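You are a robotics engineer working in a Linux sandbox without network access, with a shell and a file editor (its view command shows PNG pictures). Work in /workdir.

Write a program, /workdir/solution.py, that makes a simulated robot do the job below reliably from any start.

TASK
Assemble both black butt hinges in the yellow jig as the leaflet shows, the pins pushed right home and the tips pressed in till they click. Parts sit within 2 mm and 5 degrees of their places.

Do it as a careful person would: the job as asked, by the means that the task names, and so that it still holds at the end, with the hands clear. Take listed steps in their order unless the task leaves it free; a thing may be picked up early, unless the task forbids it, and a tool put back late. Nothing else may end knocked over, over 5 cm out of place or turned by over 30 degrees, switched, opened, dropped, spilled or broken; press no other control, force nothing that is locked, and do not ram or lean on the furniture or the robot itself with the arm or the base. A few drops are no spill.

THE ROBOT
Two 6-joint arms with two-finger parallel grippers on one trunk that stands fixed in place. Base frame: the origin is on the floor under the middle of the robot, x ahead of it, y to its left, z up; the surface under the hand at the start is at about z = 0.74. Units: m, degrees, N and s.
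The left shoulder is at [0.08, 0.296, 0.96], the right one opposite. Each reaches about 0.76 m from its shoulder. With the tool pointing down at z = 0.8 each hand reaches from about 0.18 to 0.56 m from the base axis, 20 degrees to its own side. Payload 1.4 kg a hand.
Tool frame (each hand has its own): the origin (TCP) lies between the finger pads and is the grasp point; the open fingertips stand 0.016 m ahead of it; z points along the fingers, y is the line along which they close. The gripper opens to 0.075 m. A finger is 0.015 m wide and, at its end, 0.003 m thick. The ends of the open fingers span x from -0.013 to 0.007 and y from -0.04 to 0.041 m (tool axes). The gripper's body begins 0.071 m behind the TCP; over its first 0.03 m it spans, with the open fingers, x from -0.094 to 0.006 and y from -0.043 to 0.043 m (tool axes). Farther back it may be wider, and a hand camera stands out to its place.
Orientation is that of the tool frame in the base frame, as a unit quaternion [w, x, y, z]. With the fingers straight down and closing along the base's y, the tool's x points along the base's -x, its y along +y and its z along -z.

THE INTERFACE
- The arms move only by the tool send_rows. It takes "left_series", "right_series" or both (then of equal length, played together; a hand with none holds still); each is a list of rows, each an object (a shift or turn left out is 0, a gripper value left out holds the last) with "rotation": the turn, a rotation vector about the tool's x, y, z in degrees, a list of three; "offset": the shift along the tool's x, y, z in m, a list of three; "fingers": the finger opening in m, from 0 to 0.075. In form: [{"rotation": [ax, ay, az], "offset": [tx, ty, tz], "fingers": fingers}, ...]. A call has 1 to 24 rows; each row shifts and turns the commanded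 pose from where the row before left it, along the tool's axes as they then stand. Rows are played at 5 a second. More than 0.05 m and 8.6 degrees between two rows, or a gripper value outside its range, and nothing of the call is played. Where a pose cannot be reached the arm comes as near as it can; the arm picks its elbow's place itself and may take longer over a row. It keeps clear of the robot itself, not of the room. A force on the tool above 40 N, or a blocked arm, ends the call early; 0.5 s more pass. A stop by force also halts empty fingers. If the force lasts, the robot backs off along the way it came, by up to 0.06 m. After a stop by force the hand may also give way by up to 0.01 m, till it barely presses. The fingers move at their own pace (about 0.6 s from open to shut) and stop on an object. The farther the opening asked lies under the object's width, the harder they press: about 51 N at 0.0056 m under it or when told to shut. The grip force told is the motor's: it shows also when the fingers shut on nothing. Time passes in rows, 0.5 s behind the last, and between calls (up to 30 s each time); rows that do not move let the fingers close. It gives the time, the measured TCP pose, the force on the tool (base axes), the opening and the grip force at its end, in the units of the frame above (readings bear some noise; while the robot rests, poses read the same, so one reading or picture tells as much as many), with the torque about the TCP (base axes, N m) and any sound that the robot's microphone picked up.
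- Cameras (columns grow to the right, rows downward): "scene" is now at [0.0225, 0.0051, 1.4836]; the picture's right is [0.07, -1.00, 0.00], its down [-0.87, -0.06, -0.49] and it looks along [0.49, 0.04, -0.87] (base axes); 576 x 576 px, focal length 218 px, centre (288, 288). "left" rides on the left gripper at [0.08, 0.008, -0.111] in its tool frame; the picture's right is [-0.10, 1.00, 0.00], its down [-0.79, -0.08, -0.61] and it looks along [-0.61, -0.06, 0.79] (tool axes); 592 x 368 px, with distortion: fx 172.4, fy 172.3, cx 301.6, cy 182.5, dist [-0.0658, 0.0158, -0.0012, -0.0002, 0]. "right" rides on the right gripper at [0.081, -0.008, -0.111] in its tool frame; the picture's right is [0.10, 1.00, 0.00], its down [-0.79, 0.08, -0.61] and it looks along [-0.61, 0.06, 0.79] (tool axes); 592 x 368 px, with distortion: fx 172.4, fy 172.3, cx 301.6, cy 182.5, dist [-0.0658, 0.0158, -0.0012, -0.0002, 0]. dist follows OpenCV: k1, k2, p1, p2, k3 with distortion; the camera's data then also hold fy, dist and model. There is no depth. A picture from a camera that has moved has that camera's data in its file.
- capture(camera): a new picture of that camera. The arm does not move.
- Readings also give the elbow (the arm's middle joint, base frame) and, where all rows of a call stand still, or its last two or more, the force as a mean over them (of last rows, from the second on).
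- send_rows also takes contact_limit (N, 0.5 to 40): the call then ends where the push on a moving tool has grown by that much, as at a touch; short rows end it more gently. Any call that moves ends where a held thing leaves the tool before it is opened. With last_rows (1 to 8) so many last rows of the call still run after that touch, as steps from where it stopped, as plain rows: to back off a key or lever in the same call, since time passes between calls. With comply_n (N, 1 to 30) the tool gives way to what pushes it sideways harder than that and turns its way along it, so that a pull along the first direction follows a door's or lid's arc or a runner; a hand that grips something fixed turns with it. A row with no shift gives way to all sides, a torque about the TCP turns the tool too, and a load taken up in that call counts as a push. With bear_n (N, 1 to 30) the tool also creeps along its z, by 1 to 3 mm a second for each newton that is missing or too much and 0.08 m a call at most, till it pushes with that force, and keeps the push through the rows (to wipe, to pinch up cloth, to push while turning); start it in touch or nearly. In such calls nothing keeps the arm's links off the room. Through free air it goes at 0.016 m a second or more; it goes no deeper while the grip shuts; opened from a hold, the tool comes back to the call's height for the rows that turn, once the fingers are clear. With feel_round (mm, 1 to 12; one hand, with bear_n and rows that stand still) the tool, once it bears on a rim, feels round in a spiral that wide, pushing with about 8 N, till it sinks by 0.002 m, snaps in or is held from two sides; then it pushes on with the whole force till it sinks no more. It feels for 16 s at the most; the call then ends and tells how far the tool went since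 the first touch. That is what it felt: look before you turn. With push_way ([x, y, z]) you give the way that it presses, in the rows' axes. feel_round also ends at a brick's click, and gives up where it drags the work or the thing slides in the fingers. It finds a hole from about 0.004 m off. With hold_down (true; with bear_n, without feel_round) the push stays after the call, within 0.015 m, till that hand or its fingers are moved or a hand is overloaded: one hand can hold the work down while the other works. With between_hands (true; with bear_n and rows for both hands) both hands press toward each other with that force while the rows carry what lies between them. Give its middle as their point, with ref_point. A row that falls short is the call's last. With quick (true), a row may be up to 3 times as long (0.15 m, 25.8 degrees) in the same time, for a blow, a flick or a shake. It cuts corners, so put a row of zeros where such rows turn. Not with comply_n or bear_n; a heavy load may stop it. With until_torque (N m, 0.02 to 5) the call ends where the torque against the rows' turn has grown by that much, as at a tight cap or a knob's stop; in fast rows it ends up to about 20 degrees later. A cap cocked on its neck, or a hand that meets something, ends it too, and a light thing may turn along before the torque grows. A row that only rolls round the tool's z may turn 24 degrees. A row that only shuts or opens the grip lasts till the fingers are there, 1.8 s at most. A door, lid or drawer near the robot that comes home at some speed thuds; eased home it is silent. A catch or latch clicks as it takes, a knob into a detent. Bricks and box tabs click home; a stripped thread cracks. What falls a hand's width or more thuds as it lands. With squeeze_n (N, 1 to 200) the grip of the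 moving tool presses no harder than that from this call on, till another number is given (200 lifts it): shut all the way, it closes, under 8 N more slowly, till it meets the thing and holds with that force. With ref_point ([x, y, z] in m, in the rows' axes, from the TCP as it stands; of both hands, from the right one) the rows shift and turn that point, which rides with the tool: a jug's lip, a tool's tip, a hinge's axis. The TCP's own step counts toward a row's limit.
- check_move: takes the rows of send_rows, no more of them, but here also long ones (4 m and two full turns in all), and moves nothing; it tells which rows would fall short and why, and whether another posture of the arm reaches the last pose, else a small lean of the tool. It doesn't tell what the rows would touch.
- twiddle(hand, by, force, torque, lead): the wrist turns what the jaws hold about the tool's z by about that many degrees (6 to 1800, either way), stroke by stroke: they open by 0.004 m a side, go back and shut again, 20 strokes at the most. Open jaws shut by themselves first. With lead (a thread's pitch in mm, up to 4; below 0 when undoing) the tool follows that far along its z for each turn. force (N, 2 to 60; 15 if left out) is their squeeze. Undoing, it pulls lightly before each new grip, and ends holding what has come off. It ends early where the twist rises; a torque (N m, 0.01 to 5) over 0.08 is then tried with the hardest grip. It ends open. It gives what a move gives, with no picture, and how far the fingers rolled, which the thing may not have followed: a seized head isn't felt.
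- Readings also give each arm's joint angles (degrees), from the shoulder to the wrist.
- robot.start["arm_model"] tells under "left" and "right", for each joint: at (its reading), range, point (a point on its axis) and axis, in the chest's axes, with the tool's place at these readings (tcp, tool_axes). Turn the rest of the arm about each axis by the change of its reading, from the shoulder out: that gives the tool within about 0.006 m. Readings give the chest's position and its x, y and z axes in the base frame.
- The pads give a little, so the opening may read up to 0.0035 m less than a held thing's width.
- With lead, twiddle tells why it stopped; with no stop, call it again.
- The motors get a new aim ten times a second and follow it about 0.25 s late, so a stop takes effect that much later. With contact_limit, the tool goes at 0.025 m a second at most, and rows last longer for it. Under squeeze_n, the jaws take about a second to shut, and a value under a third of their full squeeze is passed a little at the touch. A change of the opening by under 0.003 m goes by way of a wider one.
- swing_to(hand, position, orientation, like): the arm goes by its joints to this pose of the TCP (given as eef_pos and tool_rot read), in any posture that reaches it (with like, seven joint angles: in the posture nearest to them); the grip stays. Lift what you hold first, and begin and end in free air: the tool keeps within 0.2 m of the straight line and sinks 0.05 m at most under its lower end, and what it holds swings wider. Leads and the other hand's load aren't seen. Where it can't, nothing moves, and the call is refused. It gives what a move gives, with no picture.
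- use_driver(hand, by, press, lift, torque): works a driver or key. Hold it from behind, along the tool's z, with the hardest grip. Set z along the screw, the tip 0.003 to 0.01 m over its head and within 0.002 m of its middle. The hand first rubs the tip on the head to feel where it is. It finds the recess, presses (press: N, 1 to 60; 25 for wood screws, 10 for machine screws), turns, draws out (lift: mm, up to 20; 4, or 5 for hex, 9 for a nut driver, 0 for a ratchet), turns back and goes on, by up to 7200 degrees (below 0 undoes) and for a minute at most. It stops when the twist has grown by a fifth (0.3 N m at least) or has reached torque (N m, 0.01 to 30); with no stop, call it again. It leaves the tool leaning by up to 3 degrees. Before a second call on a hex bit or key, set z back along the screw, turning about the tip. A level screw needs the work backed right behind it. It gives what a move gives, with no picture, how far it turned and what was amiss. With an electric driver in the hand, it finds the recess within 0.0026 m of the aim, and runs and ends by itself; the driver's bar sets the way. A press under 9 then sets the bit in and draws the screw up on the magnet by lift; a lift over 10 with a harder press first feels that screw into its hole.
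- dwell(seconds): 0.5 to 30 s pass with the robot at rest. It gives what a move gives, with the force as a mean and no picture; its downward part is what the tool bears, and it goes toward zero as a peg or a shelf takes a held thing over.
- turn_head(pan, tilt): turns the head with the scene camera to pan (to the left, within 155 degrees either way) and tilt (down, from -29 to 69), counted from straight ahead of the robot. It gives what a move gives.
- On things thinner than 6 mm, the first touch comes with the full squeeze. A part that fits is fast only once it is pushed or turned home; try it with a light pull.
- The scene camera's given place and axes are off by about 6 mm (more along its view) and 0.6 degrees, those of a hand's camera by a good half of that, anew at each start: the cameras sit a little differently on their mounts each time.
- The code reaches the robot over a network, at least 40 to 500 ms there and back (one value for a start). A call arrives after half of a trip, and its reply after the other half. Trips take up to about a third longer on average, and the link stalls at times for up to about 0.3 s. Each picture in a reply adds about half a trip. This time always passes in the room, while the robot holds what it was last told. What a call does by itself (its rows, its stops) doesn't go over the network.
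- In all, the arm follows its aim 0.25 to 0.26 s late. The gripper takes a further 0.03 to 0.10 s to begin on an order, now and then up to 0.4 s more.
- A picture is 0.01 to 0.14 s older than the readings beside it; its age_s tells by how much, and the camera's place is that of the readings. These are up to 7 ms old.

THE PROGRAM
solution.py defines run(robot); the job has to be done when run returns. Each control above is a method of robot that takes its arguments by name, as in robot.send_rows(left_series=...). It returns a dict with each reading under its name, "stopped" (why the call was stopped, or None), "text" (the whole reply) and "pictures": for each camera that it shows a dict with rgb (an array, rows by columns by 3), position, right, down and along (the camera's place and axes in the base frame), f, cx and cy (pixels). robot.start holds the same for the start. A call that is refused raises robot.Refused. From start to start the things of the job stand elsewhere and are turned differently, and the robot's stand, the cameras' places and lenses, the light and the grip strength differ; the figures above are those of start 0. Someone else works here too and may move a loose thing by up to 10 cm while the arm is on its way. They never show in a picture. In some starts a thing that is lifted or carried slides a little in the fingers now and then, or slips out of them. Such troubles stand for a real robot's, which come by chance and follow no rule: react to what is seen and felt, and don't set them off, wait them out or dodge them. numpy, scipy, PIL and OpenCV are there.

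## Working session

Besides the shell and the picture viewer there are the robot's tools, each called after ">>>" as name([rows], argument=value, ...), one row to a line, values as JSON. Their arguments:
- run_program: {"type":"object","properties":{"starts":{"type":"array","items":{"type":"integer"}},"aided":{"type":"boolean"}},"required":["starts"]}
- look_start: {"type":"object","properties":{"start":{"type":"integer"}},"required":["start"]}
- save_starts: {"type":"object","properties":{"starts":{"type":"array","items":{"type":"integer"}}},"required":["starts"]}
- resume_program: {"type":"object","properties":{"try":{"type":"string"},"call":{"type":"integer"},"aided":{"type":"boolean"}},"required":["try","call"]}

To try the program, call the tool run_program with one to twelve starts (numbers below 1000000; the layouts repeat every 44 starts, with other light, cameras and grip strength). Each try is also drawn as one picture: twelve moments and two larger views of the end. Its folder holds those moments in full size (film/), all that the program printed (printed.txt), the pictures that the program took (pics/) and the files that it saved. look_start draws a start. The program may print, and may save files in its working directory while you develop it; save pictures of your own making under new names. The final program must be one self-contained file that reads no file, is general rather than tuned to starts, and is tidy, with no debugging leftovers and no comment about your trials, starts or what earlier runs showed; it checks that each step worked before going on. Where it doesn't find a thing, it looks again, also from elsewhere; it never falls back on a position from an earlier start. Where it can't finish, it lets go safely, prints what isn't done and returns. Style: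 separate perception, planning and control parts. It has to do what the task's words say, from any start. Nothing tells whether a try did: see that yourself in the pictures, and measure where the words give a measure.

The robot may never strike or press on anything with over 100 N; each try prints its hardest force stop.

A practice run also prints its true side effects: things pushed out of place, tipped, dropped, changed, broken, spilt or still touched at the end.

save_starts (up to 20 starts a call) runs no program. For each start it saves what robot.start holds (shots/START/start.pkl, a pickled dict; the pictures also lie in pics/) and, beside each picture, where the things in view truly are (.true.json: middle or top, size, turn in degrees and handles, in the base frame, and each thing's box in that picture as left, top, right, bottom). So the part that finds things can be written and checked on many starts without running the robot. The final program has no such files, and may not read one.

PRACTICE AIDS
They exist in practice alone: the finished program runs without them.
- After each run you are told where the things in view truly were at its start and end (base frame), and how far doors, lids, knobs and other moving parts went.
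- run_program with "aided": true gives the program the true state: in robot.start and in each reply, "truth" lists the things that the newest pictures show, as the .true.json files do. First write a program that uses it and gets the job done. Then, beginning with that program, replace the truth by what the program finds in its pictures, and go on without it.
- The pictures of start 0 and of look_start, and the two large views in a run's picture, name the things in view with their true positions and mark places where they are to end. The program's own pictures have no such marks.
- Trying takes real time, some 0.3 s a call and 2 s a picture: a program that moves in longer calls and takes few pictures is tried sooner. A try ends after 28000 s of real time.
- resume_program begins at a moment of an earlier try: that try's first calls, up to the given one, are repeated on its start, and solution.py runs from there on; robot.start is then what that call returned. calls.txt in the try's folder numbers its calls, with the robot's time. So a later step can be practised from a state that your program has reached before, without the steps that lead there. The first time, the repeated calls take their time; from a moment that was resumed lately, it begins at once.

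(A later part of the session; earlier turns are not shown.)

```bash
cd /workdir && sed -n 290,560p src/g_job.py; cat dev/build.py
```

```text
        travel(arm, tool_for(aim, clear + 8 * MM))
        sight(bench, arm, spot, low=False)
        arm.reach(tool_for(aim, clear + 5 * MM), within=1.5, step=6 * MM)
        sight(bench, arm, spot, low=True)
        arm.reach(tool_for(aim, clear + 1 * MM), within=1 + np.abs(way), step=4 * MM)
        for _ in range(3):
            sight(bench, arm, spot, low=True)
            before = arm.command
            arm.settle(tool_for(aim, clear), within=0.7 + 1.5 * np.abs(way), tries=8, point=apply(arm.hold, point))
            if np.linalg.norm(twist_between(before, arm.command)[:3]) < 1.5 * MM:
                break
        yield tool_for(aim, 0)
        arm.reach(tool_for(aim, clear + 5 * MM), within=3, step=6 * MM)
    raise Trouble(f"the {arm.held.name} does not go into its place")


def lay_leaf(bench, arm, hinge, grip, arrival):
    leaf = arm.held
    clearance = hinge.place[:3, :3] @ ((-0.4, 0, 0) if leaf.name == LEAF3 else (0.4, 0.6, 0)) * MM
    for goal in approaches(bench, arm, shifted(arrival, clearance), -Z, 15 * MM, LEAF_OFFSETS):
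        arm.feed(goal, -Z, 0.5 * MM, 15 * MM, 0.4)
        if arm.short(goal, -Z) > 2.5 * MM and arm.sway(goal, -Z, hinge.place[:3, 1]):
            arm.feed(goal, -Z, 0.5 * MM, 12 * MM, 0.2)
        if arm.short(goal, -Z) < 3 * MM:
            break
    leaf.pose, hinge.parts[leaf.name] = hinge.seat(leaf.name), leaf
    let_go(arm)


def insert_pin(bench, arm, hinge, grip, arrival):
    """Leads the pin halfway in, takes a new grip farther out on its head, and pushes it home."""
    pin, way = arm.held, arrival[:3, 1]
    for goal in approaches(bench, arm, arrival, way, PIN_LENGTH + 2 * MM, BORE_OFFSETS, PIN_LENGTH * Y):
        if arm.feed(goal, way, PIN_LENGTH - 9 * MM, 13 * MM, 0.5):
            break
    try:
        slide_in(arm, goal, way, 52 * MM)
        picture = arm.capture()
        picture.pose = arm.mount
        if shank_shows(picture, arm.hold, arm.short(goal, way) + 14 * MM):
            raise Trouble("the pin has gone past the bore")
        pin.pose = shifted(arrival, -arm.short(goal, way) * way)
        goal = shifted(arrival @ grip, -3.5 * MM * way - 0.4 * MM * Z)
        grip_anew(bench, arm, hinge, inverse(arrival) @ goal)
        slide_in(arm, goal, way, 4 * MM)
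        arm.press(goal, way, arm.hold[:3, 3], PUSHES[PIN])
    except Trouble:
        if arm.gap > 1.5 * MM and arm.held:
            hinge.checked -= set(LEAVES)
            arm.reach(shifted(goal, -(PIN_LENGTH + 10 * MM) * way), within=5, step=6 * MM)
        if arm.held and (arm.gap > 1.5 * MM or arm.short(goal, way) > PIN_LENGTH - 20 * MM):
            raise
    pin.pose, hinge.parts[PIN] = shifted(arrival, -max(arm.short(goal, way), 0) * way), pin
    let_go(arm)


def grip_anew(bench, arm, hinge, grip):
    """Lets the half-inserted pin settle in its bore, so that the fingers do not lever the hinge."""
    pin, arm.held = arm.held, None
    hinge.parts[PIN] = pin
    arm.fingers(STRADDLE)
    arm.reach(pin.pose @ grip, within=2, step=5 * MM)
    bench.look(arm, pin.pose[:3, 3], [Unknown(pin, spread(np.array([0.2, 2, 0.2]), 0.05))])
    arm.reach(pin.pose @ grip, within=(0.8, 1.5, 0.8), tries=8, step=5 * MM)
    arm.fingers(0.0)
    if arm.gap < 8 * MM:
        raise Trouble("the fingers did not close on the pin")
    arm.held, arm.hold = hinge.parts.pop(PIN), inverse(grip)


def slide_in(arm, goal, way, till):
    """Feeds the pin through the knuckles, easing it a little each time that it binds."""
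    for nudge in ((0, 0, 0), (0, 0, -3), (3, 0, 3), (-6, 0, 0), (3, 0, 3), (0, 0, -3)):
        if any(nudge):
            arm.play([shifted(arm.command, np.array(nudge) * MM - 20 * MM * way)], step=5 * MM)
        if arm.feed(goal, way, till, 20 * MM, 0.4) or arm.short(goal, way) < till + 4 * MM:
            return
    raise Trouble("the pin jams in the knuckles")


def insert_tip(bench, arm, hinge, grip, arrival):
    """Presses the tip in till it clicks, or till it holds against a light pull."""
    tip, way, clicks = arm.held, -arrival[:3, 1], arm.clicks
    for goal in approaches(bench, arm, arrival, way, STEM_LENGTH + 3 * MM, BORE_OFFSETS[:4], -STEM_LENGTH * Y):
        arm.feed(goal, way, 2 * MM, 9 * MM, 0.5)
        arm.press(goal, way, arm.hold[:3, 3], PUSHES[TIP])
        if arm.clicks > clicks or not arm.feed(shifted(goal, -8 * MM * way), -way, 0, 21 * MM, 0.3):
            break
    tip.pose, hinge.parts[TIP] = arrival, tip
    let_go(arm)


def push_home(bench, arm, hinge, name):
    """Sees whether a pin or tip is home, and while it is not, pushes it with the edges of the nearly shut fingers."""
    part, limit = hinge.parts[name], {PIN: 0.7 * MM, TIP: 0.2 * MM}[name]
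    for push in range(4):
        if part.name == TIP or standing_out(hinge, name) < 10 * MM:
            if measure_head(bench, arm, hinge, name) < limit + push * 0.3 * MM:
                return
        if push == 3:
            raise Trouble(f"the {name} stays short of home")
        seat, out = hinge.seat(name), standing_out(hinge, name)
        way = -arm.side * seat[:3, 1]
        goal, touch = plan_push(arm.kinematics, arm.side, seat)
        travel(arm, shifted(goal, -(out + 9 * MM) * way), fingers=3 * MM)
        bench.look(arm, seat[:3, 3])
        arm.reach(shifted(goal, -(out + 8 * MM) * way), within=(1, 2, 1.5), step=8 * MM)
        arm.feed(goal, way, -3 * MM, 9 * MM + out / 4, 0.6)
        met = arm.press(goal, way, touch, PUSHES[name], rock=3 * MM if push or name == TIP else 0)
        arm.reach(shifted(goal, -(out + 7 * MM) * way), within=4, step=8 * MM)
        part.pose = seat
        if not met:
            bench.give_up(hinge, name)
            raise Trouble(f"the {name} is no longer in the hinge")


def standing_out(hinge, name):
    """How far a pin or tip is thought to stand out from its seat."""
    return np.linalg.norm(hinge.parts[name].pose[:3, 3] - hinge.seat(name)[:3, 3])


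# ======================================================================================
# The job: the checks
# ======================================================================================

def check_leaves(bench, arm, hinge):
    """Sees by their screw holes whether the leaves lie flat in the nest, from a second place if they do not seem to."""
    doubtful = [hinge.parts[name] for name in LEAVES if name in hinge.parts]
    for distance, shift in ((0.16, 20 * MM), (0.14, 0)):
        travel(arm, viewpoint(arm.kinematics, arm.side, apply(hinge.place, shift * Y), distance), fingers=OPEN)
        picture = bench.look(arm, hinge.place[:3, 3]).picture
        for leaf in list(doubtful):
            offsets = hole_offsets(picture, leaf.at(hinge.place))
            near = np.all(np.abs(offsets[:, :2]) < np.array([2.8, 1.7]) * MM, axis=1)
            if near[:2].any() and near.sum() > 1:
                leaf.pose = hinge.place @ pose(np.median(offsets[near], axis=0))
                doubtful.remove(leaf)
                hinge.checked.add(leaf.name)
        if not doubtful:
            return
    for leaf in doubtful:
        bench.give_up(hinge, leaf.name)
    raise Trouble(f"the {doubtful[0].name} does not lie flat in its nest")


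def measure_head(bench, arm, hinge, name):
    """How far the head of a pin or tip stands out from the end of its nest."""
    outward = arm.side * hinge.place[:3, 1]
    end = shifted(hinge.seat(name), -((hinge.parts[LEAF3].pose - hinge.place)[:3, 3] @ outward) * outward)
    travel(arm, viewpoint(arm.kinematics, arm.side, end[:3, 3] + 10 * MM * outward, 0.13), fingers=OPEN)
    gap = head_gap(bench.look(arm, end[:3, 3]).picture, end[:3, 3], outward)
    if gap < -3 * MM:
        raise Trouble("the hinge has moved in its nest")
    hinge.parts[name].pose = shifted(hinge.seat(name), max(gap, 0) * outward)
    return gap


# ======================================================================================
# The job: the order of the steps
# ======================================================================================

class Hands:
    """The left hand serves the leaves and tips, the right the pins; only one is at the jig at a time."""

    def __init__(self, bench, left, right):
        self.bench, self.left, self.right, self.busy = bench, left, right, None

    def for_part(self, name):
        arm = self.right if name == PIN else self.left
        if self.busy is not arm:
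            self.stand_by()
        self.busy = arm
        return arm

    def stand_by(self):
        if self.busy:
            rack = self.bench.fixtures[PIN_RACK if self.busy is self.right else TIP_RACK]
            travel(self.busy, viewpoint(self.busy.kinematics, self.busy.side, rack.pose[:3, 3], 0.26, wide=True), fingers=OPEN)
        self.busy = None


def do_step(bench, arm, hinge, name):
    if name not in hinge.parts:
        grip, arrival = fetch(bench, arm, name, hinge.seat(name))
        {PIN: insert_pin, TIP: insert_tip}.get(name, lay_leaf)(bench, arm, hinge, grip, arrival)
    if name in LEAVES:
        check_leaves(bench, arm, hinge)
    else:
        push_home(bench, arm, hinge, name)
        hinge.checked.add(name)


def assemble(bench, hands, hinge):
    """Does the hinge's open steps in the leaflet's order, each till its check passes."""
    failures = dict.fromkeys(ORDER, 0)
    while name := next((name for name in ORDER if name not in hinge.checked), None):
        if failures[name] == ATTEMPTS:
            return
        try:
            do_step(bench, hands.for_part(name), hinge, name)
        except Trouble as trouble:
            print(f"{hinge.label} hinge, {name}: {trouble}")
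            failures[name] += 1
            free_hand(bench, hands.busy)


def inspect(bench, hands):
    """Does the checks of the heads again, since later steps may have jarred them; the pins, which sit looser, come last."""
    for name, hinge in itertools.product((TIP, PIN), bench.hinges):
        if name in hinge.checked:
            hinge.checked.remove(name)
            assemble(bench, hands, hinge)


def get_ready(robot, arm):
    """Moves an arm out of the head's view, and calibrates its camera."""
    shots = [(Picture(robot.start["pictures"][arm.name]), arm.gap)]
    for place in ((0.27, 0.4, 0.97), (0.33, 0.44, 0.92), (0.24, 0.42, 1.0)):
        try:
            arm.swing(pose(np.multiply(place, (1, arm.side, 1)), DOWN))
            shots.append((arm.capture(), arm.gap))
            arm.mount = calibrate(inverse(arm.reading) @ shots[-1][0].pose, shots)
            return
        except Trouble as trouble:
            print(trouble)
    raise Trouble(f"the {arm.name} arm could not be made ready")


def find_bench(robot):
    for turn in (None, (0, 55), (-15, 62), (15, 62), (0, 67)):
        if turn:
            robot.turn_head(pan=turn[0], tilt=turn[1])
        try:
            return Bench(find_fixtures(Picture(robot.capture(camera="scene")["pictures"]["scene"])))
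        except Trouble as trouble:
            print(trouble)
    raise Trouble("the jig and the holders were not found")


def finish(bench, hands):
    for hinge in bench.hinges:
        assemble(bench, hands, hinge)
    inspect(bench, hands)
    undone = [f"{name} of the {hinge.label} hinge" for hinge in bench.hinges for name in ORDER if name not in hinge.checked]
    print("Not done: " + ", ".join(undone) if undone else "Both hinges are assembled.")
    hands.stand_by()


def run(robot):
    try:
        arms = [Arm(robot, name) for name in ("left", "right")]
        for arm in arms:
            get_ready(robot, arm)
        bench = find_bench(robot)
        finish(bench, Hands(bench, *arms))
    except (Trouble, robot.Refused) as trouble:
        print(f"Stopped: {trouble}")
# usage: build.py [experiment.py [run_dir checkpoint]] | final
import sys, base64, zlib; sys.path.insert(0,'/workdir/dev')
from lib import *
s=source()
if sys.argv[1]!='final':
    s+=open('/workdir/dev/harness.py').read()
    if len(sys.argv)>2:
        blob=pickle.load(open(sys.argv[2]+'/log.pkl','rb'))['states'][sys.argv[3]]
        st=pickle.loads(blob)
        s+='\nimport base64, zlib\nBLOB=zlib.decompress(base64.b64decode(%r))\n'%base64.b64encode(zlib.compress(blob)).decode()
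    s+='\n'+open(sys.argv[1]).read()
open('/workdir/solution.py','w').write(s); compile(s,'solution.py','exec'); print(len(s))
```

```bash
cd /workdir && cat dev/full.py dev/harness.py | head -150; cat dev/t_survey.py; cp -r src /tmp/src_029; (timeout 560 python3 dev/t_survey.py 028 2>&1 | tail -30)
```

```text
_run, _feed, _head_gap, _press, _sway, _plan, _survey, _point, _for_part = run, Arm.feed, head_gap, Arm.press, Arm.sway, plan_transfer, Bench.survey, with_point_seen, Hands.for_part
MAXT = 5
class Abort(Exception): pass
def feed(self, goal, way, till, slack, steer):
    n = self.robot.n; ok = _feed(self, goal, way, till, slack, steer)
    say(f'   feed {ok} c{n}-{self.robot.n} short {self.short(goal, way) / MM:.1f} till {till / MM:.1f} miss', fmt(twist_between(goal, self.tool) * U), 'F', fmt(self.force), 'lead', fmt(twist_between(self.reading, self.command) * U, 0))
    if not ok and self.short(goal, way) > till + 2.5 * MM: SUM.append(f'{self.short(goal, way) / MM:.0f}!')
    return ok
def trace(self, n, goal):
    err = self.error.predict(self.angles, self.travel)[0]; out = []
    for c in CALLS[n:]:
        r = c[3]
        if f'{self.name}_eef_pos' in r:
            out.append(fmt((np.array(r[f'{self.name}_eef_pos']) + err[:3] - goal[:3, 3]) * 1000) + 'F' + fmt(r[f'{self.name}_force'], 0) + (str(r.get('heard') or '')))
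            if r.get('heard'): SUM.append(f'{r["heard"]}{abs(r[self.name + "_force"][1]):.0f}')
    return ' '.join(out)
def press(self, goal, *a, **k):
    n = len(CALLS); ok = _press(self, goal, *a, **k); say('   press', ok, trace(self, n, goal)); SUM.append('P'); return ok
def sway(self, goal, *a, **k):
    n = len(CALLS); ok = _sway(self, goal, *a, **k); say('   sway', ok, trace(self, n, goal)); SUM.append('sway' + '-+'[int(ok)]); return ok
def head_gap(*a):
    g = _head_gap(*a); say(f'   gap {g / MM:.2f}'); SUM.append(f'g{g / MM:.1f}'); return g
_holes = hole_offsets
def hole_offsets(p, leaf):
    o = _holes(p, leaf); say('   holes', leaf.name[:3], ' '.join(fmt(x[:2] * 1000) if np.isfinite(x[0]) else '-' for x in o)); return o
def with_point_seen(view, pin):
    p = _point(view, pin); d = (apply(p, PIN_LENGTH * Y) - apply(pin.pose, PIN_LENGTH * Y)) * 1000
    if d.any(): say('   point', fmt(d)); SUM.append(f'pt{d[2]:.0f}')
    return p
def plan_transfer(kin, sides, part, seat, obstacles):
    t0 = time.process_time(); plan = _plan(kin, sides, part, seat, obstacles)
    if not plan: say('   no plan', sides); SUM.append('noplan'); return plan
    grip, arrival = plan; z = grip[:3, 2]; z2 = (inverse(seat) @ arrival @ grip)[:3, 2]
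    t = f'(s{np.arcsin(abs(z[1])) / DEG:.0f} l{np.arctan2(z[0], -z[2]) / DEG:.0f}>{np.arctan2(z2[0], -z2[2]) / DEG:.0f})'
    if part.name == LEAF2: SUM.append(t)
    say('   plan', t, sides, 'grip', fmt(grip[:3, 3] * 1000), f'strain {kin.strain(part.pose @ grip):.1f} {kin.strain(arrival @ grip):.1f} {time.process_time() - t0:.1f}s'); return plan
def survey(self, arm, name, point):
    t0 = time.process_time(); parts = _survey(self, arm, name, point)
    for b in parts:
        say('   see', b.name, fmt(b.centre() * 1000), 'yaw', round(heading(b.pose) / DEG, 1), 'tilt', round(np.arccos(min(b.pose[2, 2], 1)) / DEG, 1), self.in_slot(b), truth_of(self, arm.robot, b), f'{time.process_time() - t0:.1f}s')
        if not self.in_slot(b): SUM.append('stray')
    if not parts: SUM.append('none')
    return parts
def for_part(self, name):
    checkpoint(self.bench, self); say(f'=== {name} c{self.left.robot.n} t={self.left.robot.t}'); SUM.append('|' + {LEAF3: '3', LEAF2: '2'}.get(name, name[0]))
    if sum(s.startswith('<') for s in SUM) > MAXT or self.left.robot.n > 1300: raise Abort()
    return _for_part(self, name)
_print = print
def say(*a): NOTES.append(' '.join(map(str, a)))
def print(*a):
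    say('>>', *a); t = ' '.join(map(str, a))
    if 'left the tool' in t: t = 'SLIP' if not t.startswith('   !!') else '   **'
    SUM.append('<' + t[-300:].split('leaf: ')[-1].split('pin: ')[-1].split('tip: ')[-1] + '>') if not t.startswith(('   **', '   !!')) else None
Arm.feed, Arm.press, Arm.sway, Bench.survey, Hands.for_part = feed, press, sway, survey, for_part
@guarded
def _go(robot):
    try:
        if 'BLOB' in globals(): finish(*restore(robot, BLOB))
        else: _run(robot)
    except Abort: SUM.append('ABORT')
def run(robot):
    _go(robot); open('notes.txt', 'w').write('\n'.join(NOTES) + '\n'); _print(' '.join(SUM), f'calls={len(CALLS)} t={CALLS[-1][3].get("t")}')


# ---------------------------------------------------------------- dev harness
import pickle, time, traceback
LOOKS, CALLS, NOTES, SUM = [], [], [], []
U = np.array([1000] * 3 + [1 / DEG] * 3)
np.set_printoptions(suppress=True, linewidth=200)
def say(*a):
    print(*a)
def fmt(v, n=1):
    return '[' + ' '.join(f'{x:.{n}f}' for x in np.ravel(v)) + ']'
class Spy:
    def __init__(s, robot):
        s.r = robot; s.start = robot.start; s.Refused = robot.Refused; s.n = 0; s.shot = None; s.t = 0; s.truth = None
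    def __getattr__(s, name):
        def f(**k):
            r = getattr(s.r, name)(**k); s.n += 1; s.t = r.get('t', s.t)
            if name == 'capture': s.shot = r['pictures'][k['camera']]; s.truth = r.get('truth')
            CALLS.append((s.n, name, k, {a: b for a, b in r.items() if a != 'pictures'}))
            if r.get('stopped'): print(f'   !! call {s.n} stopped: {r["stopped"]}')
            for key in r:
                if 'sound' in key or 'heard' in key: print(f'   ** call {s.n} {key}: {r[key]}')
            return r
        return f
def truth_of(bench, robot, b):
    """true middle minus believed middle, both from the jig"""
    things = [t for t in robot.truth or [] if b.name in t['name']]
    if not things: return ''
    jig = bench.fixtures[JIG].pose; true_jig = np.r_[np.round((jig[:2, 3] - (0.45, 0.03)) / 0.05) * 0.05 + (0.45, 0.03), TABLE_Z]
    own = np.array({LEAF3: (19.6, 0, 0), LEAF2: (-14.6, 0, 0), PIN: (0, 38, 0), TIP: (0, 5, 0)}[b.name]) * MM
    mine = apply(inverse(jig) @ b.pose, own) + true_jig
    t = min(things, key=lambda t: np.linalg.norm(t['centre'] - mine))
    return f" TRUE{fmt((t['centre'] - true_jig) * 1000, 0)} err{fmt((mine - t['centre']) * 1000)} tilt{t['tilt']} z{t['foot_top_z']}"
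_look = Bench.look
def look(self, arm, spot, unknowns=(), **k):
    unknowns = list(unknowns); tool0 = arm.tool; hold0 = arm.hold; t0 = time.process_time()
    cov = arm.error.predict(arm.angles, arm.travel)[1]
    before = [u.body.pose for u in unknowns]
    scene0 = [(b.name, b.pose) for b in self.scene()]
    rec = dict(arm=arm.name, tool0=tool0, cov=cov, mount=arm.mount, gap=arm.gap, reading=arm.reading, command=arm.command, angles=arm.angles, travel=arm.travel,
               scene0=scene0, held=arm.held and (arm.held.name, hold0), unknowns=[(u.body.name, u.mean, u.root, u.pivot) for u in unknowns],
               where=[f.name for f in traceback.extract_stack(limit=3)[:2] if f.name != 'sight'][-1], nloose=len(self.loose), force=arm.force, spot=spot, firm=k.get('firm', False))
    LOOKS.append(rec)
    try:
        view = _look(self, arm, spot, unknowns, **k)
    finally:
        rec['shot'] = arm.robot.shot; rec['call'] = arm.robot.n
    rec['tool'] = view.carrier.body.pose; rec['scene'] = [(b.name, b.pose) for b in view.scene[:-1]]
    rec['fitted'] = [(b.name, b.pose) for b in view.outlines]; rec['post'] = view.covariance
    s = f'L{len(LOOKS)-1} c{arm.robot.n} {rec["where"]} {arm.name[0]} surprise{fmt(twist_between(tool0, rec["tool"]) * U)} sup ' + ' '.join(f'{view.support(b):.2f}/{o.weight.sum():.0f}' for b, o in view.outlines.items())
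    for u, p in zip(unknowns, before): s += f' moved{fmt(twist_between(p, u.body.pose) * U)}'
    if arm.held:
        d = twist_between(rec['tool'] @ hold0, arm.held.pose) * U; s += f' slid{fmt(d)}'
        if np.linalg.norm(d[:3]) > 2 or np.abs(d[3:]).max() > 3: SUM.append(f'slid{np.linalg.norm(d[:3]):.0f}mm{np.linalg.norm(d[3:]):.0f}d@L{len(LOOKS)-1}')
    jig = self.fixtures[JIG].pose
    for b in [u.body for u in unknowns] + ([arm.held] if arm.held else []):
        own = inverse(jig) @ b.pose
        if np.abs(own[:2, 3]).max() < 0.17:
            nest = NESTS[np.argmin(np.abs(NESTS[:, 0] - own[0, 3]))]
            s += f' injig{fmt(twist_between(pose(nest), own) * U)}'
    rec['truth'] = arm.robot.truth
    for b in ([arm.held] if arm.held else []) + [u.body for u in unknowns]:
        s += truth_of(self, arm.robot, b)
    rec['line'] = s; say(s + f' {time.process_time() - t0:.1f}s')
    return view
Bench.look = look
def state_of(bench, hands):
    arms = [hands.left, hands.right]
    return dict(fixtures={n: b.pose for n, b in bench.fixtures.items()}, loose=[(b.name, b.pose) for b in bench.loose], lost=bench.lost, taken=bench.taken_from,
                hinges=[({n: b.pose for n, b in h.parts.items()}, h.checked) for h in bench.hinges], busy=hands.busy and arms.index(hands.busy),
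                arms=[dict(kin=a.kinematics.__dict__, err={k: v for k, v in a.error.__dict__.items() if k != 'kinematics'}, held=a.held and (a.held.name, a.held.pose),
                           rest={k: v for k, v in a.__dict__.items() if k not in ('robot', 'kinematics', 'error', 'held', 'reply')}) for a in arms])
STATES = {}
def checkpoint(bench, hands):
    n = hands.left.robot.n; STATES[str(n)] = pickle.dumps(state_of(bench, hands))
def restore(robot, blob):
    st = pickle.loads(blob); bench = Bench({n: body_of(n, p) for n, p in st['fixtures'].items()})
    bench.loose = [body_of(*b) for b in st['loose']]; bench.lost = st['lost']; bench.taken_from = st.get('taken'); arms = []
    for h, (parts, checked) in zip(bench.hinges, st['hinges']): h.parts = {n: body_of(n, p) for n, p in parts.items()}; h.checked = checked
    for d in st['arms']:
        a = Arm.__new__(Arm); a.__dict__.update(d['rest']); a.robot = robot; a.__dict__.setdefault('lead', np.zeros(6))
        a.kinematics = Kinematics.__new__(Kinematics); a.kinematics.__dict__.update(d['kin'])
        a.error = ArmError(a.kinematics); a.error.__dict__.update(d['err']); a.held = d['held'] and body_of(*d['held']); arms.append(a)
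    hands = Hands(bench, *arms); hands.busy = None if st['busy'] is None else arms[st['busy']]
    return bench, hands
def guarded(body):
    def run(robot):
        try:
# re-runs all logged surveys of aided runs, and compares with the truth
import sys; sys.path.insert(0,'/workdir/dev')
from relook import *
from multiprocessing import Pool
OWN={LEAF3: (19.6, 0, 0), LEAF2: (-14.6, 0, 0), PIN: (0, 38, 0), TIP: (0, 5, 0)}
def one(run):
    L=looks(run); i=0; out=[]
    steps=[n for n in pickle.load(open(glob.glob(f'/workdir/runs/{run}*')[0]+'/log.pkl','rb'))['notes']]
    kind={}; cur=None
    for n in steps:
        if n.startswith('==='): cur=n[4:].rsplit(' c',1)[0]
        if n.startswith('L'): kind[int(n.split()[0][1:])]=cur
    for i,r in enumerate(L):
        if r['where']!='survey' or 'tool' not in r or not r.get('truth'): continue
        if i and L[i-1]['where']=='survey' and np.allclose(L[i-1]['spot'],r['spot']) : continue
        name=kind[i]; names=LEAVES if name in LEAVES else (name,); spot=r['spot']; paint=SHAPES[name][0].paint
        try: view,b,arm=relook(r)
        except Trouble as t: out.append(f'{i}:{t}'); continue
        ex=[body_of(k,s) for k in names for s in b.slots(k) if within_span(body_of(k,s),spot,0.08)]
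        S=PartSearch(view,paint,b.leaflet); c=S.candidates(names,spot,ex); found=[p for p in S.best(c) if within_span(p,spot)]; two=''
        if any(not b.in_slot(p) for p in found) and L[i+1]['where']=='survey':
            S2=PartSearch(relook(L[i+1])[0],paint,b.leaflet); c=[(m+1.5*S2.merit(p,0.6,1),p) for m,p in c]; found=[p for p in S.best(c) if within_span(p,spot)]; two='+'
        jig=b.fixtures[JIG].pose; tj=np.r_[np.round((jig[:2,3]-(0.45,0.03))/0.05)*0.05+(0.45,0.03),TABLE_Z]
        known=[x for x in b.loose if x.name in names]
        T=[t for t in r['truth'] if any(k in t['name'] for k in names)]; s=[]
        mine=lambda p: apply(inverse(jig)@p.pose,np.array(OWN[p.name])*MM)+tj
        for p in found+known:
            cand=[t for t in T if p.name in t['name']]
            t=min(cand,key=lambda t:np.linalg.norm(t['centre']-mine(p)),default=None); e=np.linalg.norm(t['centre']-mine(p))*1000 if t else 999
            if e<20: T.remove(t)
            if p in found: s.append(f"{[m for m,q in c if q is p][0]:.0f}"+('' if b.in_slot(p) else 's')+(f'(ERR {e:.0f})' if e>4.5 else ''))
        s+=[f'MISS{fmt((t["centre"]-tj)*1000,0)}' for t in T if np.abs(np.array(t['centre'])-spot).max()<0.16]
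        out.append(f'{i}{name[:2]}{two}:'+','.join(s))
    return run+' '+'  '.join(out)
runs=sorted(os.path.basename(d) for a in sys.argv[1:] for d in glob.glob(f'/workdir/runs/{a}*'))
with Pool(2) as P:
    for s in P.imap(one,runs): print(s)
028_start312 0th:138,99,93,71  10tw:135,86,70  19pi:77,62  29ti:19,19  39th:87,67  48tw:85  57pi:58  67ti:20
028_start313 0th:119,113,56,48  9tw:120,110,71  20pi:50(ERR 6),2(ERR 7)  30ti:11(ERR 6),10(ERR 5)  41th:109,75  52tw:112  62pi:7(ERR 7)  73ti:8(ERR 5)
028_start314 0th:144,98,86,82  9tw:147,105,80  18pi:75,51  30ti:16,16  39th:103,79  49tw:106  60pi:44  71ti:17
028_start315 0th:147,123,60,50  10tw:151,124,71  21pi:83,32  38pi+:17s(ERR 36),MISS[46 -104 10]  40pi+:88s  42pi:MISS[46 -104 10]  44pi+:163s  46pi:MISS[46 -104 10]  47pi+:52s(ERR 6)
028_start316 0th:142,100,87,79  9tw:135,109,78  18pi:73,57  29ti:17,14  38th:112,74  48tw:116  57pi:52  68ti:16
028_start317 0th:153,96,87,67  9tw:157,74,56  20pi:72,18  30ti:17,16  39th:75,56  50tw:82  61pi:52  71ti:18
028_start318 0th:117,116,78,77  9tw:113,107,85  20pi:78,56(ERR 5)  30ti:13,11  40th:104,82  50tw:106  60pi:48(ERR 5)  71ti:14
028_start319 0th+:198,160s,133,132  10tw+:193,156s,134  20pi:86,70  36ti:14,7  45th:106,93  54tw:102  63pi:65  74ti:14
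028_start320 0th+:207,198,177,135s  12tw:111,106,96  21pi:71,63  32ti:20,15  42th:106,101  52tw:95  61pi:65  71ti:19
028_start321 0th:134,134,59,52  9tw:135,124,55  20pi:85(ERR 5),43  31ti:18,16  42th:130,52  52tw:125  61pi:28  71ti:18
028_start322 0th:118,110,104,90  9tw:110,105,105  19pi:71,65  30ti:19,16  40th:113,101  50tw:110  60pi:65  71ti:20
028_start323 0th:137,115,100,89  9tw:130,124,93  18pi:70,54  35pi+:97s  57ti:19,15  66th:123,100  71th+:219,190s  76th+:219,164s  86tw:115  97pi:49  107ti:19
```

```bash
cd /workdir && python3 dev/build.py dev/full.py
```

```text
101749
```

>>> run_program(starts=[315,323,39,400,401,402,403,404,405,406,407,408], aided=true)

```text
start 315: the program ran to its end; ended at 691 s after 443 calls; force stops 0; side effects: none; picture: runs/029_start315/film.png
truly, at the start (base frame, m): three-knuckle leaf middle [0.597, 0.397, 0.764], turned 8.0 degrees; two-knuckle leaf middle [0.514, 0.397, 0.764], turned 179.0 degrees; button-head pin middle [0.531, -0.302, 0.764], turned 10.0 degrees; three-knuckle leaf middle [0.597, 0.263, 0.764], turned 8.0 degrees; two-knuckle leaf middle [0.514, 0.263, 0.764], turned 179.0 degrees; button-head pin middle [0.579, -0.302, 0.764], turned 10.0 degrees; button tip middle [0.415, 0.296, 0.763], turned 90.0 degrees; button tip middle [0.415, 0.24, 0.763], turned 90.0 degrees
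truly, at the end (base frame, m): three-knuckle leaf middle [0.505, 0.03, 0.77], turned -14.0 degrees; two-knuckle leaf middle [0.47, 0.03, 0.77], turned 180.0 degrees; button-head pin middle [0.605, 0.017, 0.77], turned 0.0 degrees; three-knuckle leaf middle [0.625, 0.03, 0.77], turned -8.0 degrees; two-knuckle leaf middle [0.591, 0.03, 0.77], turned -179.0 degrees; button-head pin middle [0.485, 0.017, 0.77], turned 180.0 degrees; button tip middle [0.484, 0.085, 0.77], turned 65.0 degrees; button tip middle [0.605, 0.085, 0.77], turned 179.0 degrees; leaflet middle [0.772, 0.003, 0.873], turned -92.0 degrees
|3 |2 (s35 l4>20) |p slid4mm0d@L23 pt1 P g-0.3 |t 5! snap12 P g-0.5 |3 |2 (s10 l4>8) |p pt0 pt0 P g-0.3 |t 5! snap10 P g-0.9 |t g-0.5 |t g-1.0 |p g0.7 P g0.4 |p g0.5 <Both hinges are assembled.> calls=443 t=690.7

start 323: the program ran to its end; ended at 808 s after 507 calls; force stops 0; side effects: none; picture: runs/029_start323/film.png
truly, at the start (base frame, m): three-knuckle leaf middle [0.497, 0.347, 0.764], turned 8.0 degrees; two-knuckle leaf middle [0.414, 0.347, 0.764], turned 179.0 degrees; button-head pin middle [0.431, -0.352, 0.764], turned 10.0 degrees; three-knuckle leaf middle [0.494, 0.213, 0.764], turned 9.0 degrees; two-knuckle leaf middle [0.414, 0.213, 0.764], turned 179.0 degrees; button-head pin middle [0.479, -0.352, 0.764], turned 10.0 degrees; button tip middle [0.315, 0.246, 0.763], turned 90.0 degrees; button tip middle [0.315, 0.19, 0.763], turned 90.0 degrees
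truly, at the end (base frame, m): three-knuckle leaf middle [0.404, -0.02, 0.77], turned -4.0 degrees; two-knuckle leaf middle [0.37, -0.02, 0.77], turned -180.0 degrees; button-head pin middle [0.505, -0.033, 0.77], turned 1.0 degrees; three-knuckle leaf middle [0.525, -0.02, 0.77], turned 3.0 degrees; two-knuckle leaf middle [0.49, -0.02, 0.77], turned -179.0 degrees; button-head pin middle [0.385, -0.033, 0.77], turned 1.0 degrees; button tip middle [0.384, 0.036, 0.77], turned 121.0 degrees; button tip middle [0.504, 0.035, 0.77], turned 3.0 degrees; leaflet middle [0.721, -0.036, 0.873], turned -89.0 degrees
|3 |2 (s20 l4>12) 9! sway+ |p pt1 P g-0.0 |t snap10 P g-0.7 |3 slid0mm5d@L47 |2 (s0 l0>-0) 14! sway+ |p <SLIP> |p stray <SLIP> |p stray <SLIP> |p stray pt1 P g0.1 |t snap8 P g-0.2 |t g-0.8 |t g-0.2 |p g0.8 P g0.1 |p g0.7 <Both hinges are assembled.> calls=507 t=808.1

start 39: the program ran to its end; ended at 624 s after 442 calls; force stops 0; side effects: none; picture: runs/029_start39/film.png
truly, at the start (base frame, m): three-knuckle leaf middle [0.447, 0.247, 0.764], turned 8.0 degrees; two-knuckle leaf middle [0.364, 0.247, 0.764], turned 179.0 degrees; button-head pin middle [0.381, -0.452, 0.764], turned 10.0 degrees; three-knuckle leaf middle [0.447, 0.113, 0.764], turned 8.0 degrees; two-knuckle leaf middle [0.364, 0.113, 0.764], turned 179.0 degrees; button-head pin middle [0.429, -0.452, 0.764], turned 10.0 degrees; button tip middle [0.265, 0.146, 0.763], turned 90.0 degrees; button tip middle [0.265, 0.09, 0.763], turned 90.0 degrees; leaflet middle [0.637, 0.01, 0.873], turned -81.0 degrees
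truly, at the end (base frame, m): three-knuckle leaf middle [0.354, -0.12, 0.77], turned 1.0 degrees; two-knuckle leaf middle [0.32, -0.12, 0.77], turned -180.0 degrees; button-head pin middle [0.455, -0.133, 0.77], turned 18.0 degrees; three-knuckle leaf middle [0.474, -0.12, 0.77], turned -14.0 degrees; two-knuckle leaf middle [0.44, -0.12, 0.77], turned -179.0 degrees; button-head pin middle [0.335, -0.133, 0.77], turned 1.0 degrees; button tip middle [0.334, -0.065, 0.77], turned 178.0 degrees; leaflet middle [0.637, 0.01, 0.873], turned -81.0 degrees
|3 |2 (s20 l4>8) 9! sway+ |p slid3mm0d@L24 P g-0.1 |t snap9 P g-0.9 |3 slid11mm5d@L46 <SLIP> |3 stray |2 (s5 l4>4) 12! sway+ |p P g-0.0 |t snap7 P g-0.7 |t g-0.9 |t g-0.8 |p g0.6 |p g0.7 P g0.2 <Both hinges are assembled.> calls=442 t=624.0

start 400: the program ran to its end; ended at 803 s after 544 calls; force stops 0; side effects: none; picture: runs/029_start400/film.png
truly, at the start (base frame, m): three-knuckle leaf middle [0.497, 0.447, 0.764], turned 8.0 degrees; two-knuckle leaf middle [0.414, 0.447, 0.764], turned 179.0 degrees; button-head pin middle [0.431, -0.252, 0.764], turned 10.0 degrees; three-knuckle leaf middle [0.497, 0.313, 0.764], turned 8.0 degrees; two-knuckle leaf middle [0.414, 0.313, 0.764], turned 179.0 degrees; button-head pin middle [0.479, -0.252, 0.764], turned 10.0 degrees; button tip middle [0.315, 0.346, 0.763], turned 90.0 degrees; button tip middle [0.315, 0.29, 0.763], turned 90.0 degrees
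truly, at the end (base frame, m): three-knuckle leaf middle [0.404, 0.08, 0.77], turned 3.0 degrees; two-knuckle leaf middle [0.37, 0.08, 0.77], turned -180.0 degrees; button-head pin middle [0.505, 0.067, 0.77], turned 0.0 degrees; three-knuckle leaf middle [0.524, 0.08, 0.77], turned -5.0 degrees; two-knuckle leaf middle [0.49, 0.08, 0.77], turned -179.0 degrees; button-head pin middle [0.385, 0.067, 0.77], turned 7.0 degrees; button tip middle [0.384, 0.135, 0.77], turned 177.0 degrees; button tip middle [0.504, 0.135, 0.77], turned 142.0 degrees; leaflet middle [0.719, 0.037, 0.873], turned -89.0 degrees
|3 |2 (s5 l4>4) 14! sway+ |p pt3 pt-0 P g0.0 |t snap10 P g-1.0 |3 |2 (s0 l-8>-8) 13! sway+ 6! 13! sway+ 6! 13! sway+ 7! 12! sway+ 6! 12! sway+ |p pt2 P g-0.1 |t snap10 P g-0.9 |t g-0.9 |t g-1.0 |p g0.8 -0! P g-0.0 |p g0.7 <Both hinges are assembled.> calls=544 t=802.5

start 401: the program ran to its end; ended at 592 s after 485 calls; force stops 0; side effects: none; picture: runs/029_start401/film.png
truly, at the start (base frame, m): three-knuckle leaf middle [0.597, 0.397, 0.764], turned 8.0 degrees; two-knuckle leaf middle [0.514, 0.397, 0.764], turned 179.0 degrees; button-head pin middle [0.531, -0.302, 0.764], turned 10.0 degrees; three-knuckle leaf middle [0.597, 0.263, 0.764], turned 8.0 degrees; two-knuckle leaf middle [0.514, 0.263, 0.764], turned 179.0 degrees; button-head pin middle [0.579, -0.302, 0.764], turned 10.0 degrees; button tip middle [0.415, 0.296, 0.763], turned 90.0 degrees; button tip middle [0.415, 0.24, 0.763], turned 90.0 degrees
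truly, at the end (base frame, m): three-knuckle leaf middle [0.504, 0.03, 0.771], turned -43.0 degrees; two-knuckle leaf middle [0.47, 0.03, 0.77], turned -179.0 degrees; button-head pin middle [0.605, 0.017, 0.77], turned 1.0 degrees; three-knuckle leaf middle [0.625, 0.03, 0.77], turned -1.0 degrees; two-knuckle leaf middle [0.59, 0.03, 0.77], turned -179.0 degrees; button-head pin middle [0.485, 0.017, 0.77], turned -180.0 degrees; button tip middle [0.484, 0.085, 0.77], turned 4.0 degrees; button tip middle [0.604, 0.085, 0.77], turned 180.0 degrees; leaflet middle [0.763, -0.099, 0.873], turned -101.0 degrees
|3 <SLIP> |3 stray |2 (s30 l4>20) |p pt-0 pt0 pt1 P g-0.5 |t 5! snap10 P g-1.0 |3 |2 (s5 l4>8) |p pt1 pt-1 pt0 P g-0.2 |t 5! snap11 P g-1.0 |t g-1.0 |t g-1.1 |p g1.1 P g0.4 |p g0.5 <Both hinges are assembled.> calls=485 t=592.2

start 402: the program ran to its end; ended at 537 s after 427 calls; force stops 0; side effects: none; picture: runs/029_start402/film.png
truly, at the start (base frame, m): three-knuckle leaf middle [0.547, 0.397, 0.764], turned 8.0 degrees; two-knuckle leaf middle [0.465, 0.396, 0.764], turned -180.0 degrees; button-head pin middle [0.481, -0.302, 0.764], turned 10.0 degrees; three-knuckle leaf middle [0.547, 0.263, 0.764], turned 8.0 degrees; two-knuckle leaf middle [0.464, 0.263, 0.764], turned 179.0 degrees; button-head pin middle [0.529, -0.302, 0.764], turned 10.0 degrees; button tip middle [0.365, 0.296, 0.763], turned 90.0 degrees; button tip middle [0.365, 0.24, 0.763], turned 90.0 degrees
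truly, at the end (base frame, m): three-knuckle leaf middle [0.454, 0.03, 0.771], turned -17.0 degrees; two-knuckle leaf middle [0.42, 0.03, 0.77], turned 180.0 degrees; button-head pin middle [0.555, 0.017, 0.77], turned 1.0 degrees; three-knuckle leaf middle [0.574, 0.03, 0.77], turned -6.0 degrees; two-knuckle leaf middle [0.54, 0.03, 0.77], turned 180.0 degrees; button-head pin middle [0.435, 0.017, 0.77], turned 178.0 degrees; button tip middle [0.434, 0.085, 0.77], turned 82.0 degrees; button tip middle [0.554, 0.085, 0.77], turned 180.0 degrees; leaflet middle [0.724, 0.115, 0.873], turned -80.0 degrees
|3 |2 (s25 l4>16) 5! sway+ |p slid3mm0d@L25 pt3 P g-0.6 |t snap9 P g-0.8 |3 |2 (s5 l0>0) 15! sway+ |p pt0 pt1 pt-0 P g-0.6 |t snap11 P g-1.2 |t g-0.7 |t g-1.2 |p g0.5 |p g0.3 <Both hinges are assembled.> calls=427 t=537.3

start 403: the program ran to its end; ended at 569 s after 440 calls; force stops 0; side effects: none; picture: runs/029_start403/film.png
truly, at the start (base frame, m): three-knuckle leaf middle [0.597, 0.397, 0.764], turned 8.0 degrees; two-knuckle leaf middle [0.514, 0.397, 0.764], turned 179.0 degrees; button-head pin middle [0.531, -0.302, 0.764], turned 10.0 degrees; three-knuckle leaf middle [0.597, 0.263, 0.764], turned 8.0 degrees; two-knuckle leaf middle [0.514, 0.263, 0.764], turned 179.0 degrees; button-head pin middle [0.579, -0.302, 0.764], turned 10.0 degrees; button tip middle [0.415, 0.296, 0.763], turned 90.0 degrees; button tip middle [0.415, 0.24, 0.763], turned 90.0 degrees
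truly, at the end (base frame, m): three-knuckle leaf middle [0.597, 0.397, 0.764], turned 8.0 degrees; two-knuckle leaf middle [0.514, 0.397, 0.764], turned 179.0 degrees; button-head pin middle [0.531, -0.303, 0.764], turned 0.0 degrees; three-knuckle leaf middle [0.625, 0.03, 0.77], turned -1.0 degrees; two-knuckle leaf middle [0.591, 0.03, 0.77], turned -180.0 degrees; button-head pin middle [0.579, -0.302, 0.764], turned 10.0 degrees; leaflet middle [0.772, 0.003, 0.873], turned -92.0 degrees
|3 |2 (s30 l4>20) |p pt0 pt12 pt2 pt-10 <the pin has gone past the bore> |3 |p pt0 <the jig is not where the right camera should see it> |p <the jig is not where the right camera should see it> |p <the jig is not where the right camera should see it> |p <the jig is not where the right camera should see it> |p <the jig is not where the right camera should see it> |p ABORT calls=440 t=568.5

start 404: the program ran to its end; ended at 668 s after 456 calls; force stops 0; side effects: none; picture: runs/029_start404/film.png
truly, at the start (base frame, m): three-knuckle leaf middle [0.547, 0.397, 0.764], turned 8.0 degrees; two-knuckle leaf middle [0.464, 0.397, 0.764], turned 179.0 degrees; button-head pin middle [0.481, -0.302, 0.764], turned 10.0 degrees; three-knuckle leaf middle [0.547, 0.263, 0.764], turned 8.0 degrees; two-knuckle leaf middle [0.464, 0.263, 0.764], turned 179.0 degrees; button-head pin middle [0.529, -0.302, 0.764], turned 10.0 degrees; button tip middle [0.365, 0.296, 0.763], turned 90.0 degrees; button tip middle [0.365, 0.24, 0.763], turned 90.0 degrees
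truly, at the end (base frame, m): three-knuckle leaf middle [0.454, 0.03, 0.77], turned -13.0 degrees; two-knuckle leaf middle [0.42, 0.03, 0.77], turned -179.0 degrees; button-head pin middle [0.555, 0.017, 0.77], turned 1.0 degrees; three-knuckle leaf middle [0.575, 0.03, 0.77], turned -3.0 degrees; two-knuckle leaf middle [0.54, 0.03, 0.77], turned 179.0 degrees; button-head pin middle [0.435, 0.017, 0.77], turned -180.0 degrees; button tip middle [0.434, 0.085, 0.77], turned 52.0 degrees; button tip middle [0.554, 0.085, 0.771], turned -179.0 degrees; leaflet middle [0.738, -0.023, 0.873], turned -89.0 degrees
|3 |2 (s25 l4>12) 8! sway+ |p pt1 pt0 P g0.2 |t 5! snap10 P g-1.2 |3 |2 (s0 l0>0) 14! sway+ |p pt3 pt-1 P <the right arm fell short of a pose> |p g-0.4 |t snap11 P g-1.1 |t g-1.1 |t g-1.0 |p g1.0 P g0.2 |p g0.5 <Both hinges are assembled.> calls=456 t=667.7

start 405: the program ran to its end; ended at 568 s after 435 calls; force stops 0; side effects: none; picture: runs/029_start405/film.png
truly, at the start (base frame, m): three-knuckle leaf middle [0.597, 0.447, 0.764], turned 8.0 degrees; two-knuckle leaf middle [0.514, 0.447, 0.764], turned 179.0 degrees; button-head pin middle [0.531, -0.252, 0.764], turned 10.0 degrees; three-knuckle leaf middle [0.597, 0.313, 0.764], turned 8.0 degrees; two-knuckle leaf middle [0.514, 0.313, 0.764], turned 179.0 degrees; button-head pin middle [0.579, -0.252, 0.764], turned 10.0 degrees; button tip middle [0.415, 0.346, 0.763], turned 90.0 degrees; button tip middle [0.415, 0.29, 0.763], turned 90.0 degrees
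truly, at the end (base frame, m): three-knuckle leaf middle [0.504, 0.08, 0.77], turned -4.0 degrees; two-knuckle leaf middle [0.47, 0.08, 0.77], turned -180.0 degrees; button-head pin middle [0.605, 0.067, 0.77], turned 0.0 degrees; three-knuckle leaf middle [0.625, 0.08, 0.77], turned -8.0 degrees; two-knuckle leaf middle [0.59, 0.08, 0.77], turned -179.0 degrees; button-head pin middle [0.485, 0.066, 0.77], turned 177.0 degrees; button tip middle [0.484, 0.135, 0.771], turned -179.0 degrees; button tip middle [0.605, 0.135, 0.77], turned 180.0 degrees; leaflet middle [0.786, 0.153, 0.873], turned -79.0 degrees
|3 |2 (s25 l4>16) 5! sway+ |p pt2 pt-1 pt0 22! P g-0.6 |t snap11 P g-0.8 |3 |2 (s0 l0>0) 12! sway+ |p pt1 pt-1 P g-0.9 |t snap10 P g-1.0 |t g-0.9 |t g-1.2 |p g0.3 |p g0.6 <Both hinges are assembled.> calls=435 t=567.6

start 406: the program ran to its end; ended at 586 s after 406 calls; force stops 0; side effects: none; picture: runs/029_start406/film.png
truly, at the start (base frame, m): three-knuckle leaf middle [0.547, 0.297, 0.764], turned 8.0 degrees; two-knuckle leaf middle [0.464, 0.297, 0.764], turned 179.0 degrees; button-head pin middle [0.481, -0.402, 0.764], turned 10.0 degrees; three-knuckle leaf middle [0.547, 0.163, 0.764], turned 8.0 degrees; two-knuckle leaf middle [0.464, 0.163, 0.764], turned 179.0 degrees; button-head pin middle [0.529, -0.402, 0.764], turned 10.0 degrees; button tip middle [0.365, 0.196, 0.763], turned 90.0 degrees; button tip middle [0.365, 0.14, 0.763], turned 90.0 degrees
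truly, at the end (base frame, m): three-knuckle leaf middle [0.455, -0.07, 0.77], turned 7.0 degrees; two-knuckle leaf middle [0.42, -0.07, 0.77], turned -179.0 degrees; button-head pin middle [0.555, -0.086, 0.77], turned 0.0 degrees; three-knuckle leaf middle [0.574, -0.07, 0.77], turned 5.0 degrees; two-knuckle leaf middle [0.54, -0.07, 0.77], turned -179.0 degrees; button-head pin middle [0.529, -0.402, 0.764], turned 10.0 degrees; button tip middle [0.365, 0.196, 0.763], turned 90.0 degrees; button tip middle [0.554, -0.014, 0.77], turned 176.0 degrees; leaflet middle [0.721, -0.016, 0.873], turned -88.0 degrees
|3 |2 (s30 l4>16) |p none none none none none none none <no pin can be taken> |p none none stray pt0 58! P g0.5 |t snap11 P g-0.1 |3 |2 (s10 l4>8) |p none none none none none none none <no pin can be taken> |p none none none none none none none <no pin can be taken> |p none none none none none none none <no pin can be taken> |p none none none none none none none <no pin can be taken> |p none none none none none none none <no pin can be taken> |p ABORT calls=406 t=586.1

start 407: the program ran to its end; ended at 584 s after 471 calls; force stops 0; side effects: none; picture: runs/029_start407/film.png
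truly, at the start (base frame, m): three-knuckle leaf middle [0.497, 0.347, 0.764], turned 8.0 degrees; two-knuckle leaf middle [0.428, 0.348, 0.764], turned -180.0 degrees; button-head pin middle [0.431, -0.352, 0.764], turned 10.0 degrees; three-knuckle leaf middle [0.497, 0.213, 0.764], turned 8.0 degrees; two-knuckle leaf middle [0.414, 0.213, 0.764], turned 179.0 degrees; button-head pin middle [0.479, -0.352, 0.764], turned 10.0 degrees; button tip middle [0.315, 0.246, 0.763], turned 90.0 degrees; button tip middle [0.315, 0.19, 0.763], turned 90.0 degrees; leaflet middle [0.689, -0.118, 0.873], turned -86.0 degrees
truly, at the end (base frame, m): three-knuckle leaf middle [0.404, -0.02, 0.77], turned -7.0 degrees; two-knuckle leaf middle [0.49, -0.02, 0.77], turned -179.0 degrees; button-head pin middle [0.505, -0.033, 0.77], turned 0.0 degrees; three-knuckle leaf middle [0.524, -0.02, 0.771], turned -18.0 degrees; two-knuckle leaf middle [0.37, -0.02, 0.77], turned -178.0 degrees; button-head pin middle [0.385, -0.033, 0.77], turned 1.0 degrees; button tip middle [0.384, 0.035, 0.77], turned 29.0 degrees; button tip middle [0.504, 0.035, 0.77], turned 15.0 degrees; leaflet middle [0.689, -0.118, 0.873], turned -86.0 degrees
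|3 |2 stray (s20 l4>12) 8! sway+ |p pt1 pt0 P g0.1 |t snap10 P g-0.5 |3 |2 (s0 l0>0) 13! sway+ |p pt-0 pt0 pt-0 P g0.0 |t 5! snap11 P g-0.7 |t g-0.6 |t g-0.5 |p g0.7 P g0.2 |p g0.7 P g0.2 <Both hinges are assembled.> calls=471 t=584.2

start 408: the program ran to its end; ended at 590 s after 454 calls; force stops 0; side effects: none; picture: runs/029_start408/film.png
truly, at the start (base frame, m): three-knuckle leaf middle [0.447, 0.297, 0.764], turned 8.0 degrees; two-knuckle leaf middle [0.364, 0.297, 0.764], turned 179.0 degrees; button-head pin middle [0.381, -0.402, 0.764], turned 10.0 degrees; three-knuckle leaf middle [0.435, 0.163, 0.764], turned 8.0 degrees; two-knuckle leaf middle [0.364, 0.163, 0.764], turned 179.0 degrees; button-head pin middle [0.429, -0.402, 0.764], turned 10.0 degrees; button tip middle [0.265, 0.196, 0.763], turned 90.0 degrees; button tip middle [0.265, 0.14, 0.763], turned 90.0 degrees; leaflet middle [0.66, -0.096, 0.873], turned -86.0 degrees
truly, at the end (base frame, m): three-knuckle leaf middle [0.354, -0.07, 0.77], turned -3.0 degrees; two-knuckle leaf middle [0.32, -0.07, 0.77], turned 180.0 degrees; button-head pin middle [0.455, -0.083, 0.77], turned 1.0 degrees; three-knuckle leaf middle [0.475, -0.07, 0.77], turned 3.0 degrees; two-knuckle leaf middle [0.44, -0.07, 0.77], turned -179.0 degrees; button-head pin middle [0.335, -0.083, 0.77], turned 0.0 degrees; button tip middle [0.334, -0.014, 0.77], turned 47.0 degrees; leaflet middle [0.66, -0.096, 0.873], turned -86.0 degrees
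|3 stray |2 (s15 l4>8) 10! sway+ |p pt-0 P g0.1 |t snap8 P g-0.3 |3 |2 (s0 l0>0) 13! sway+ |p pt0 P g0.2 |t snap6 P g-0.2 |t g-0.2 |t g-0.3 |p g0.9 P g0.2 |p g1.0 P g0.2 <Both hinges are assembled.> calls=454 t=589.4
```

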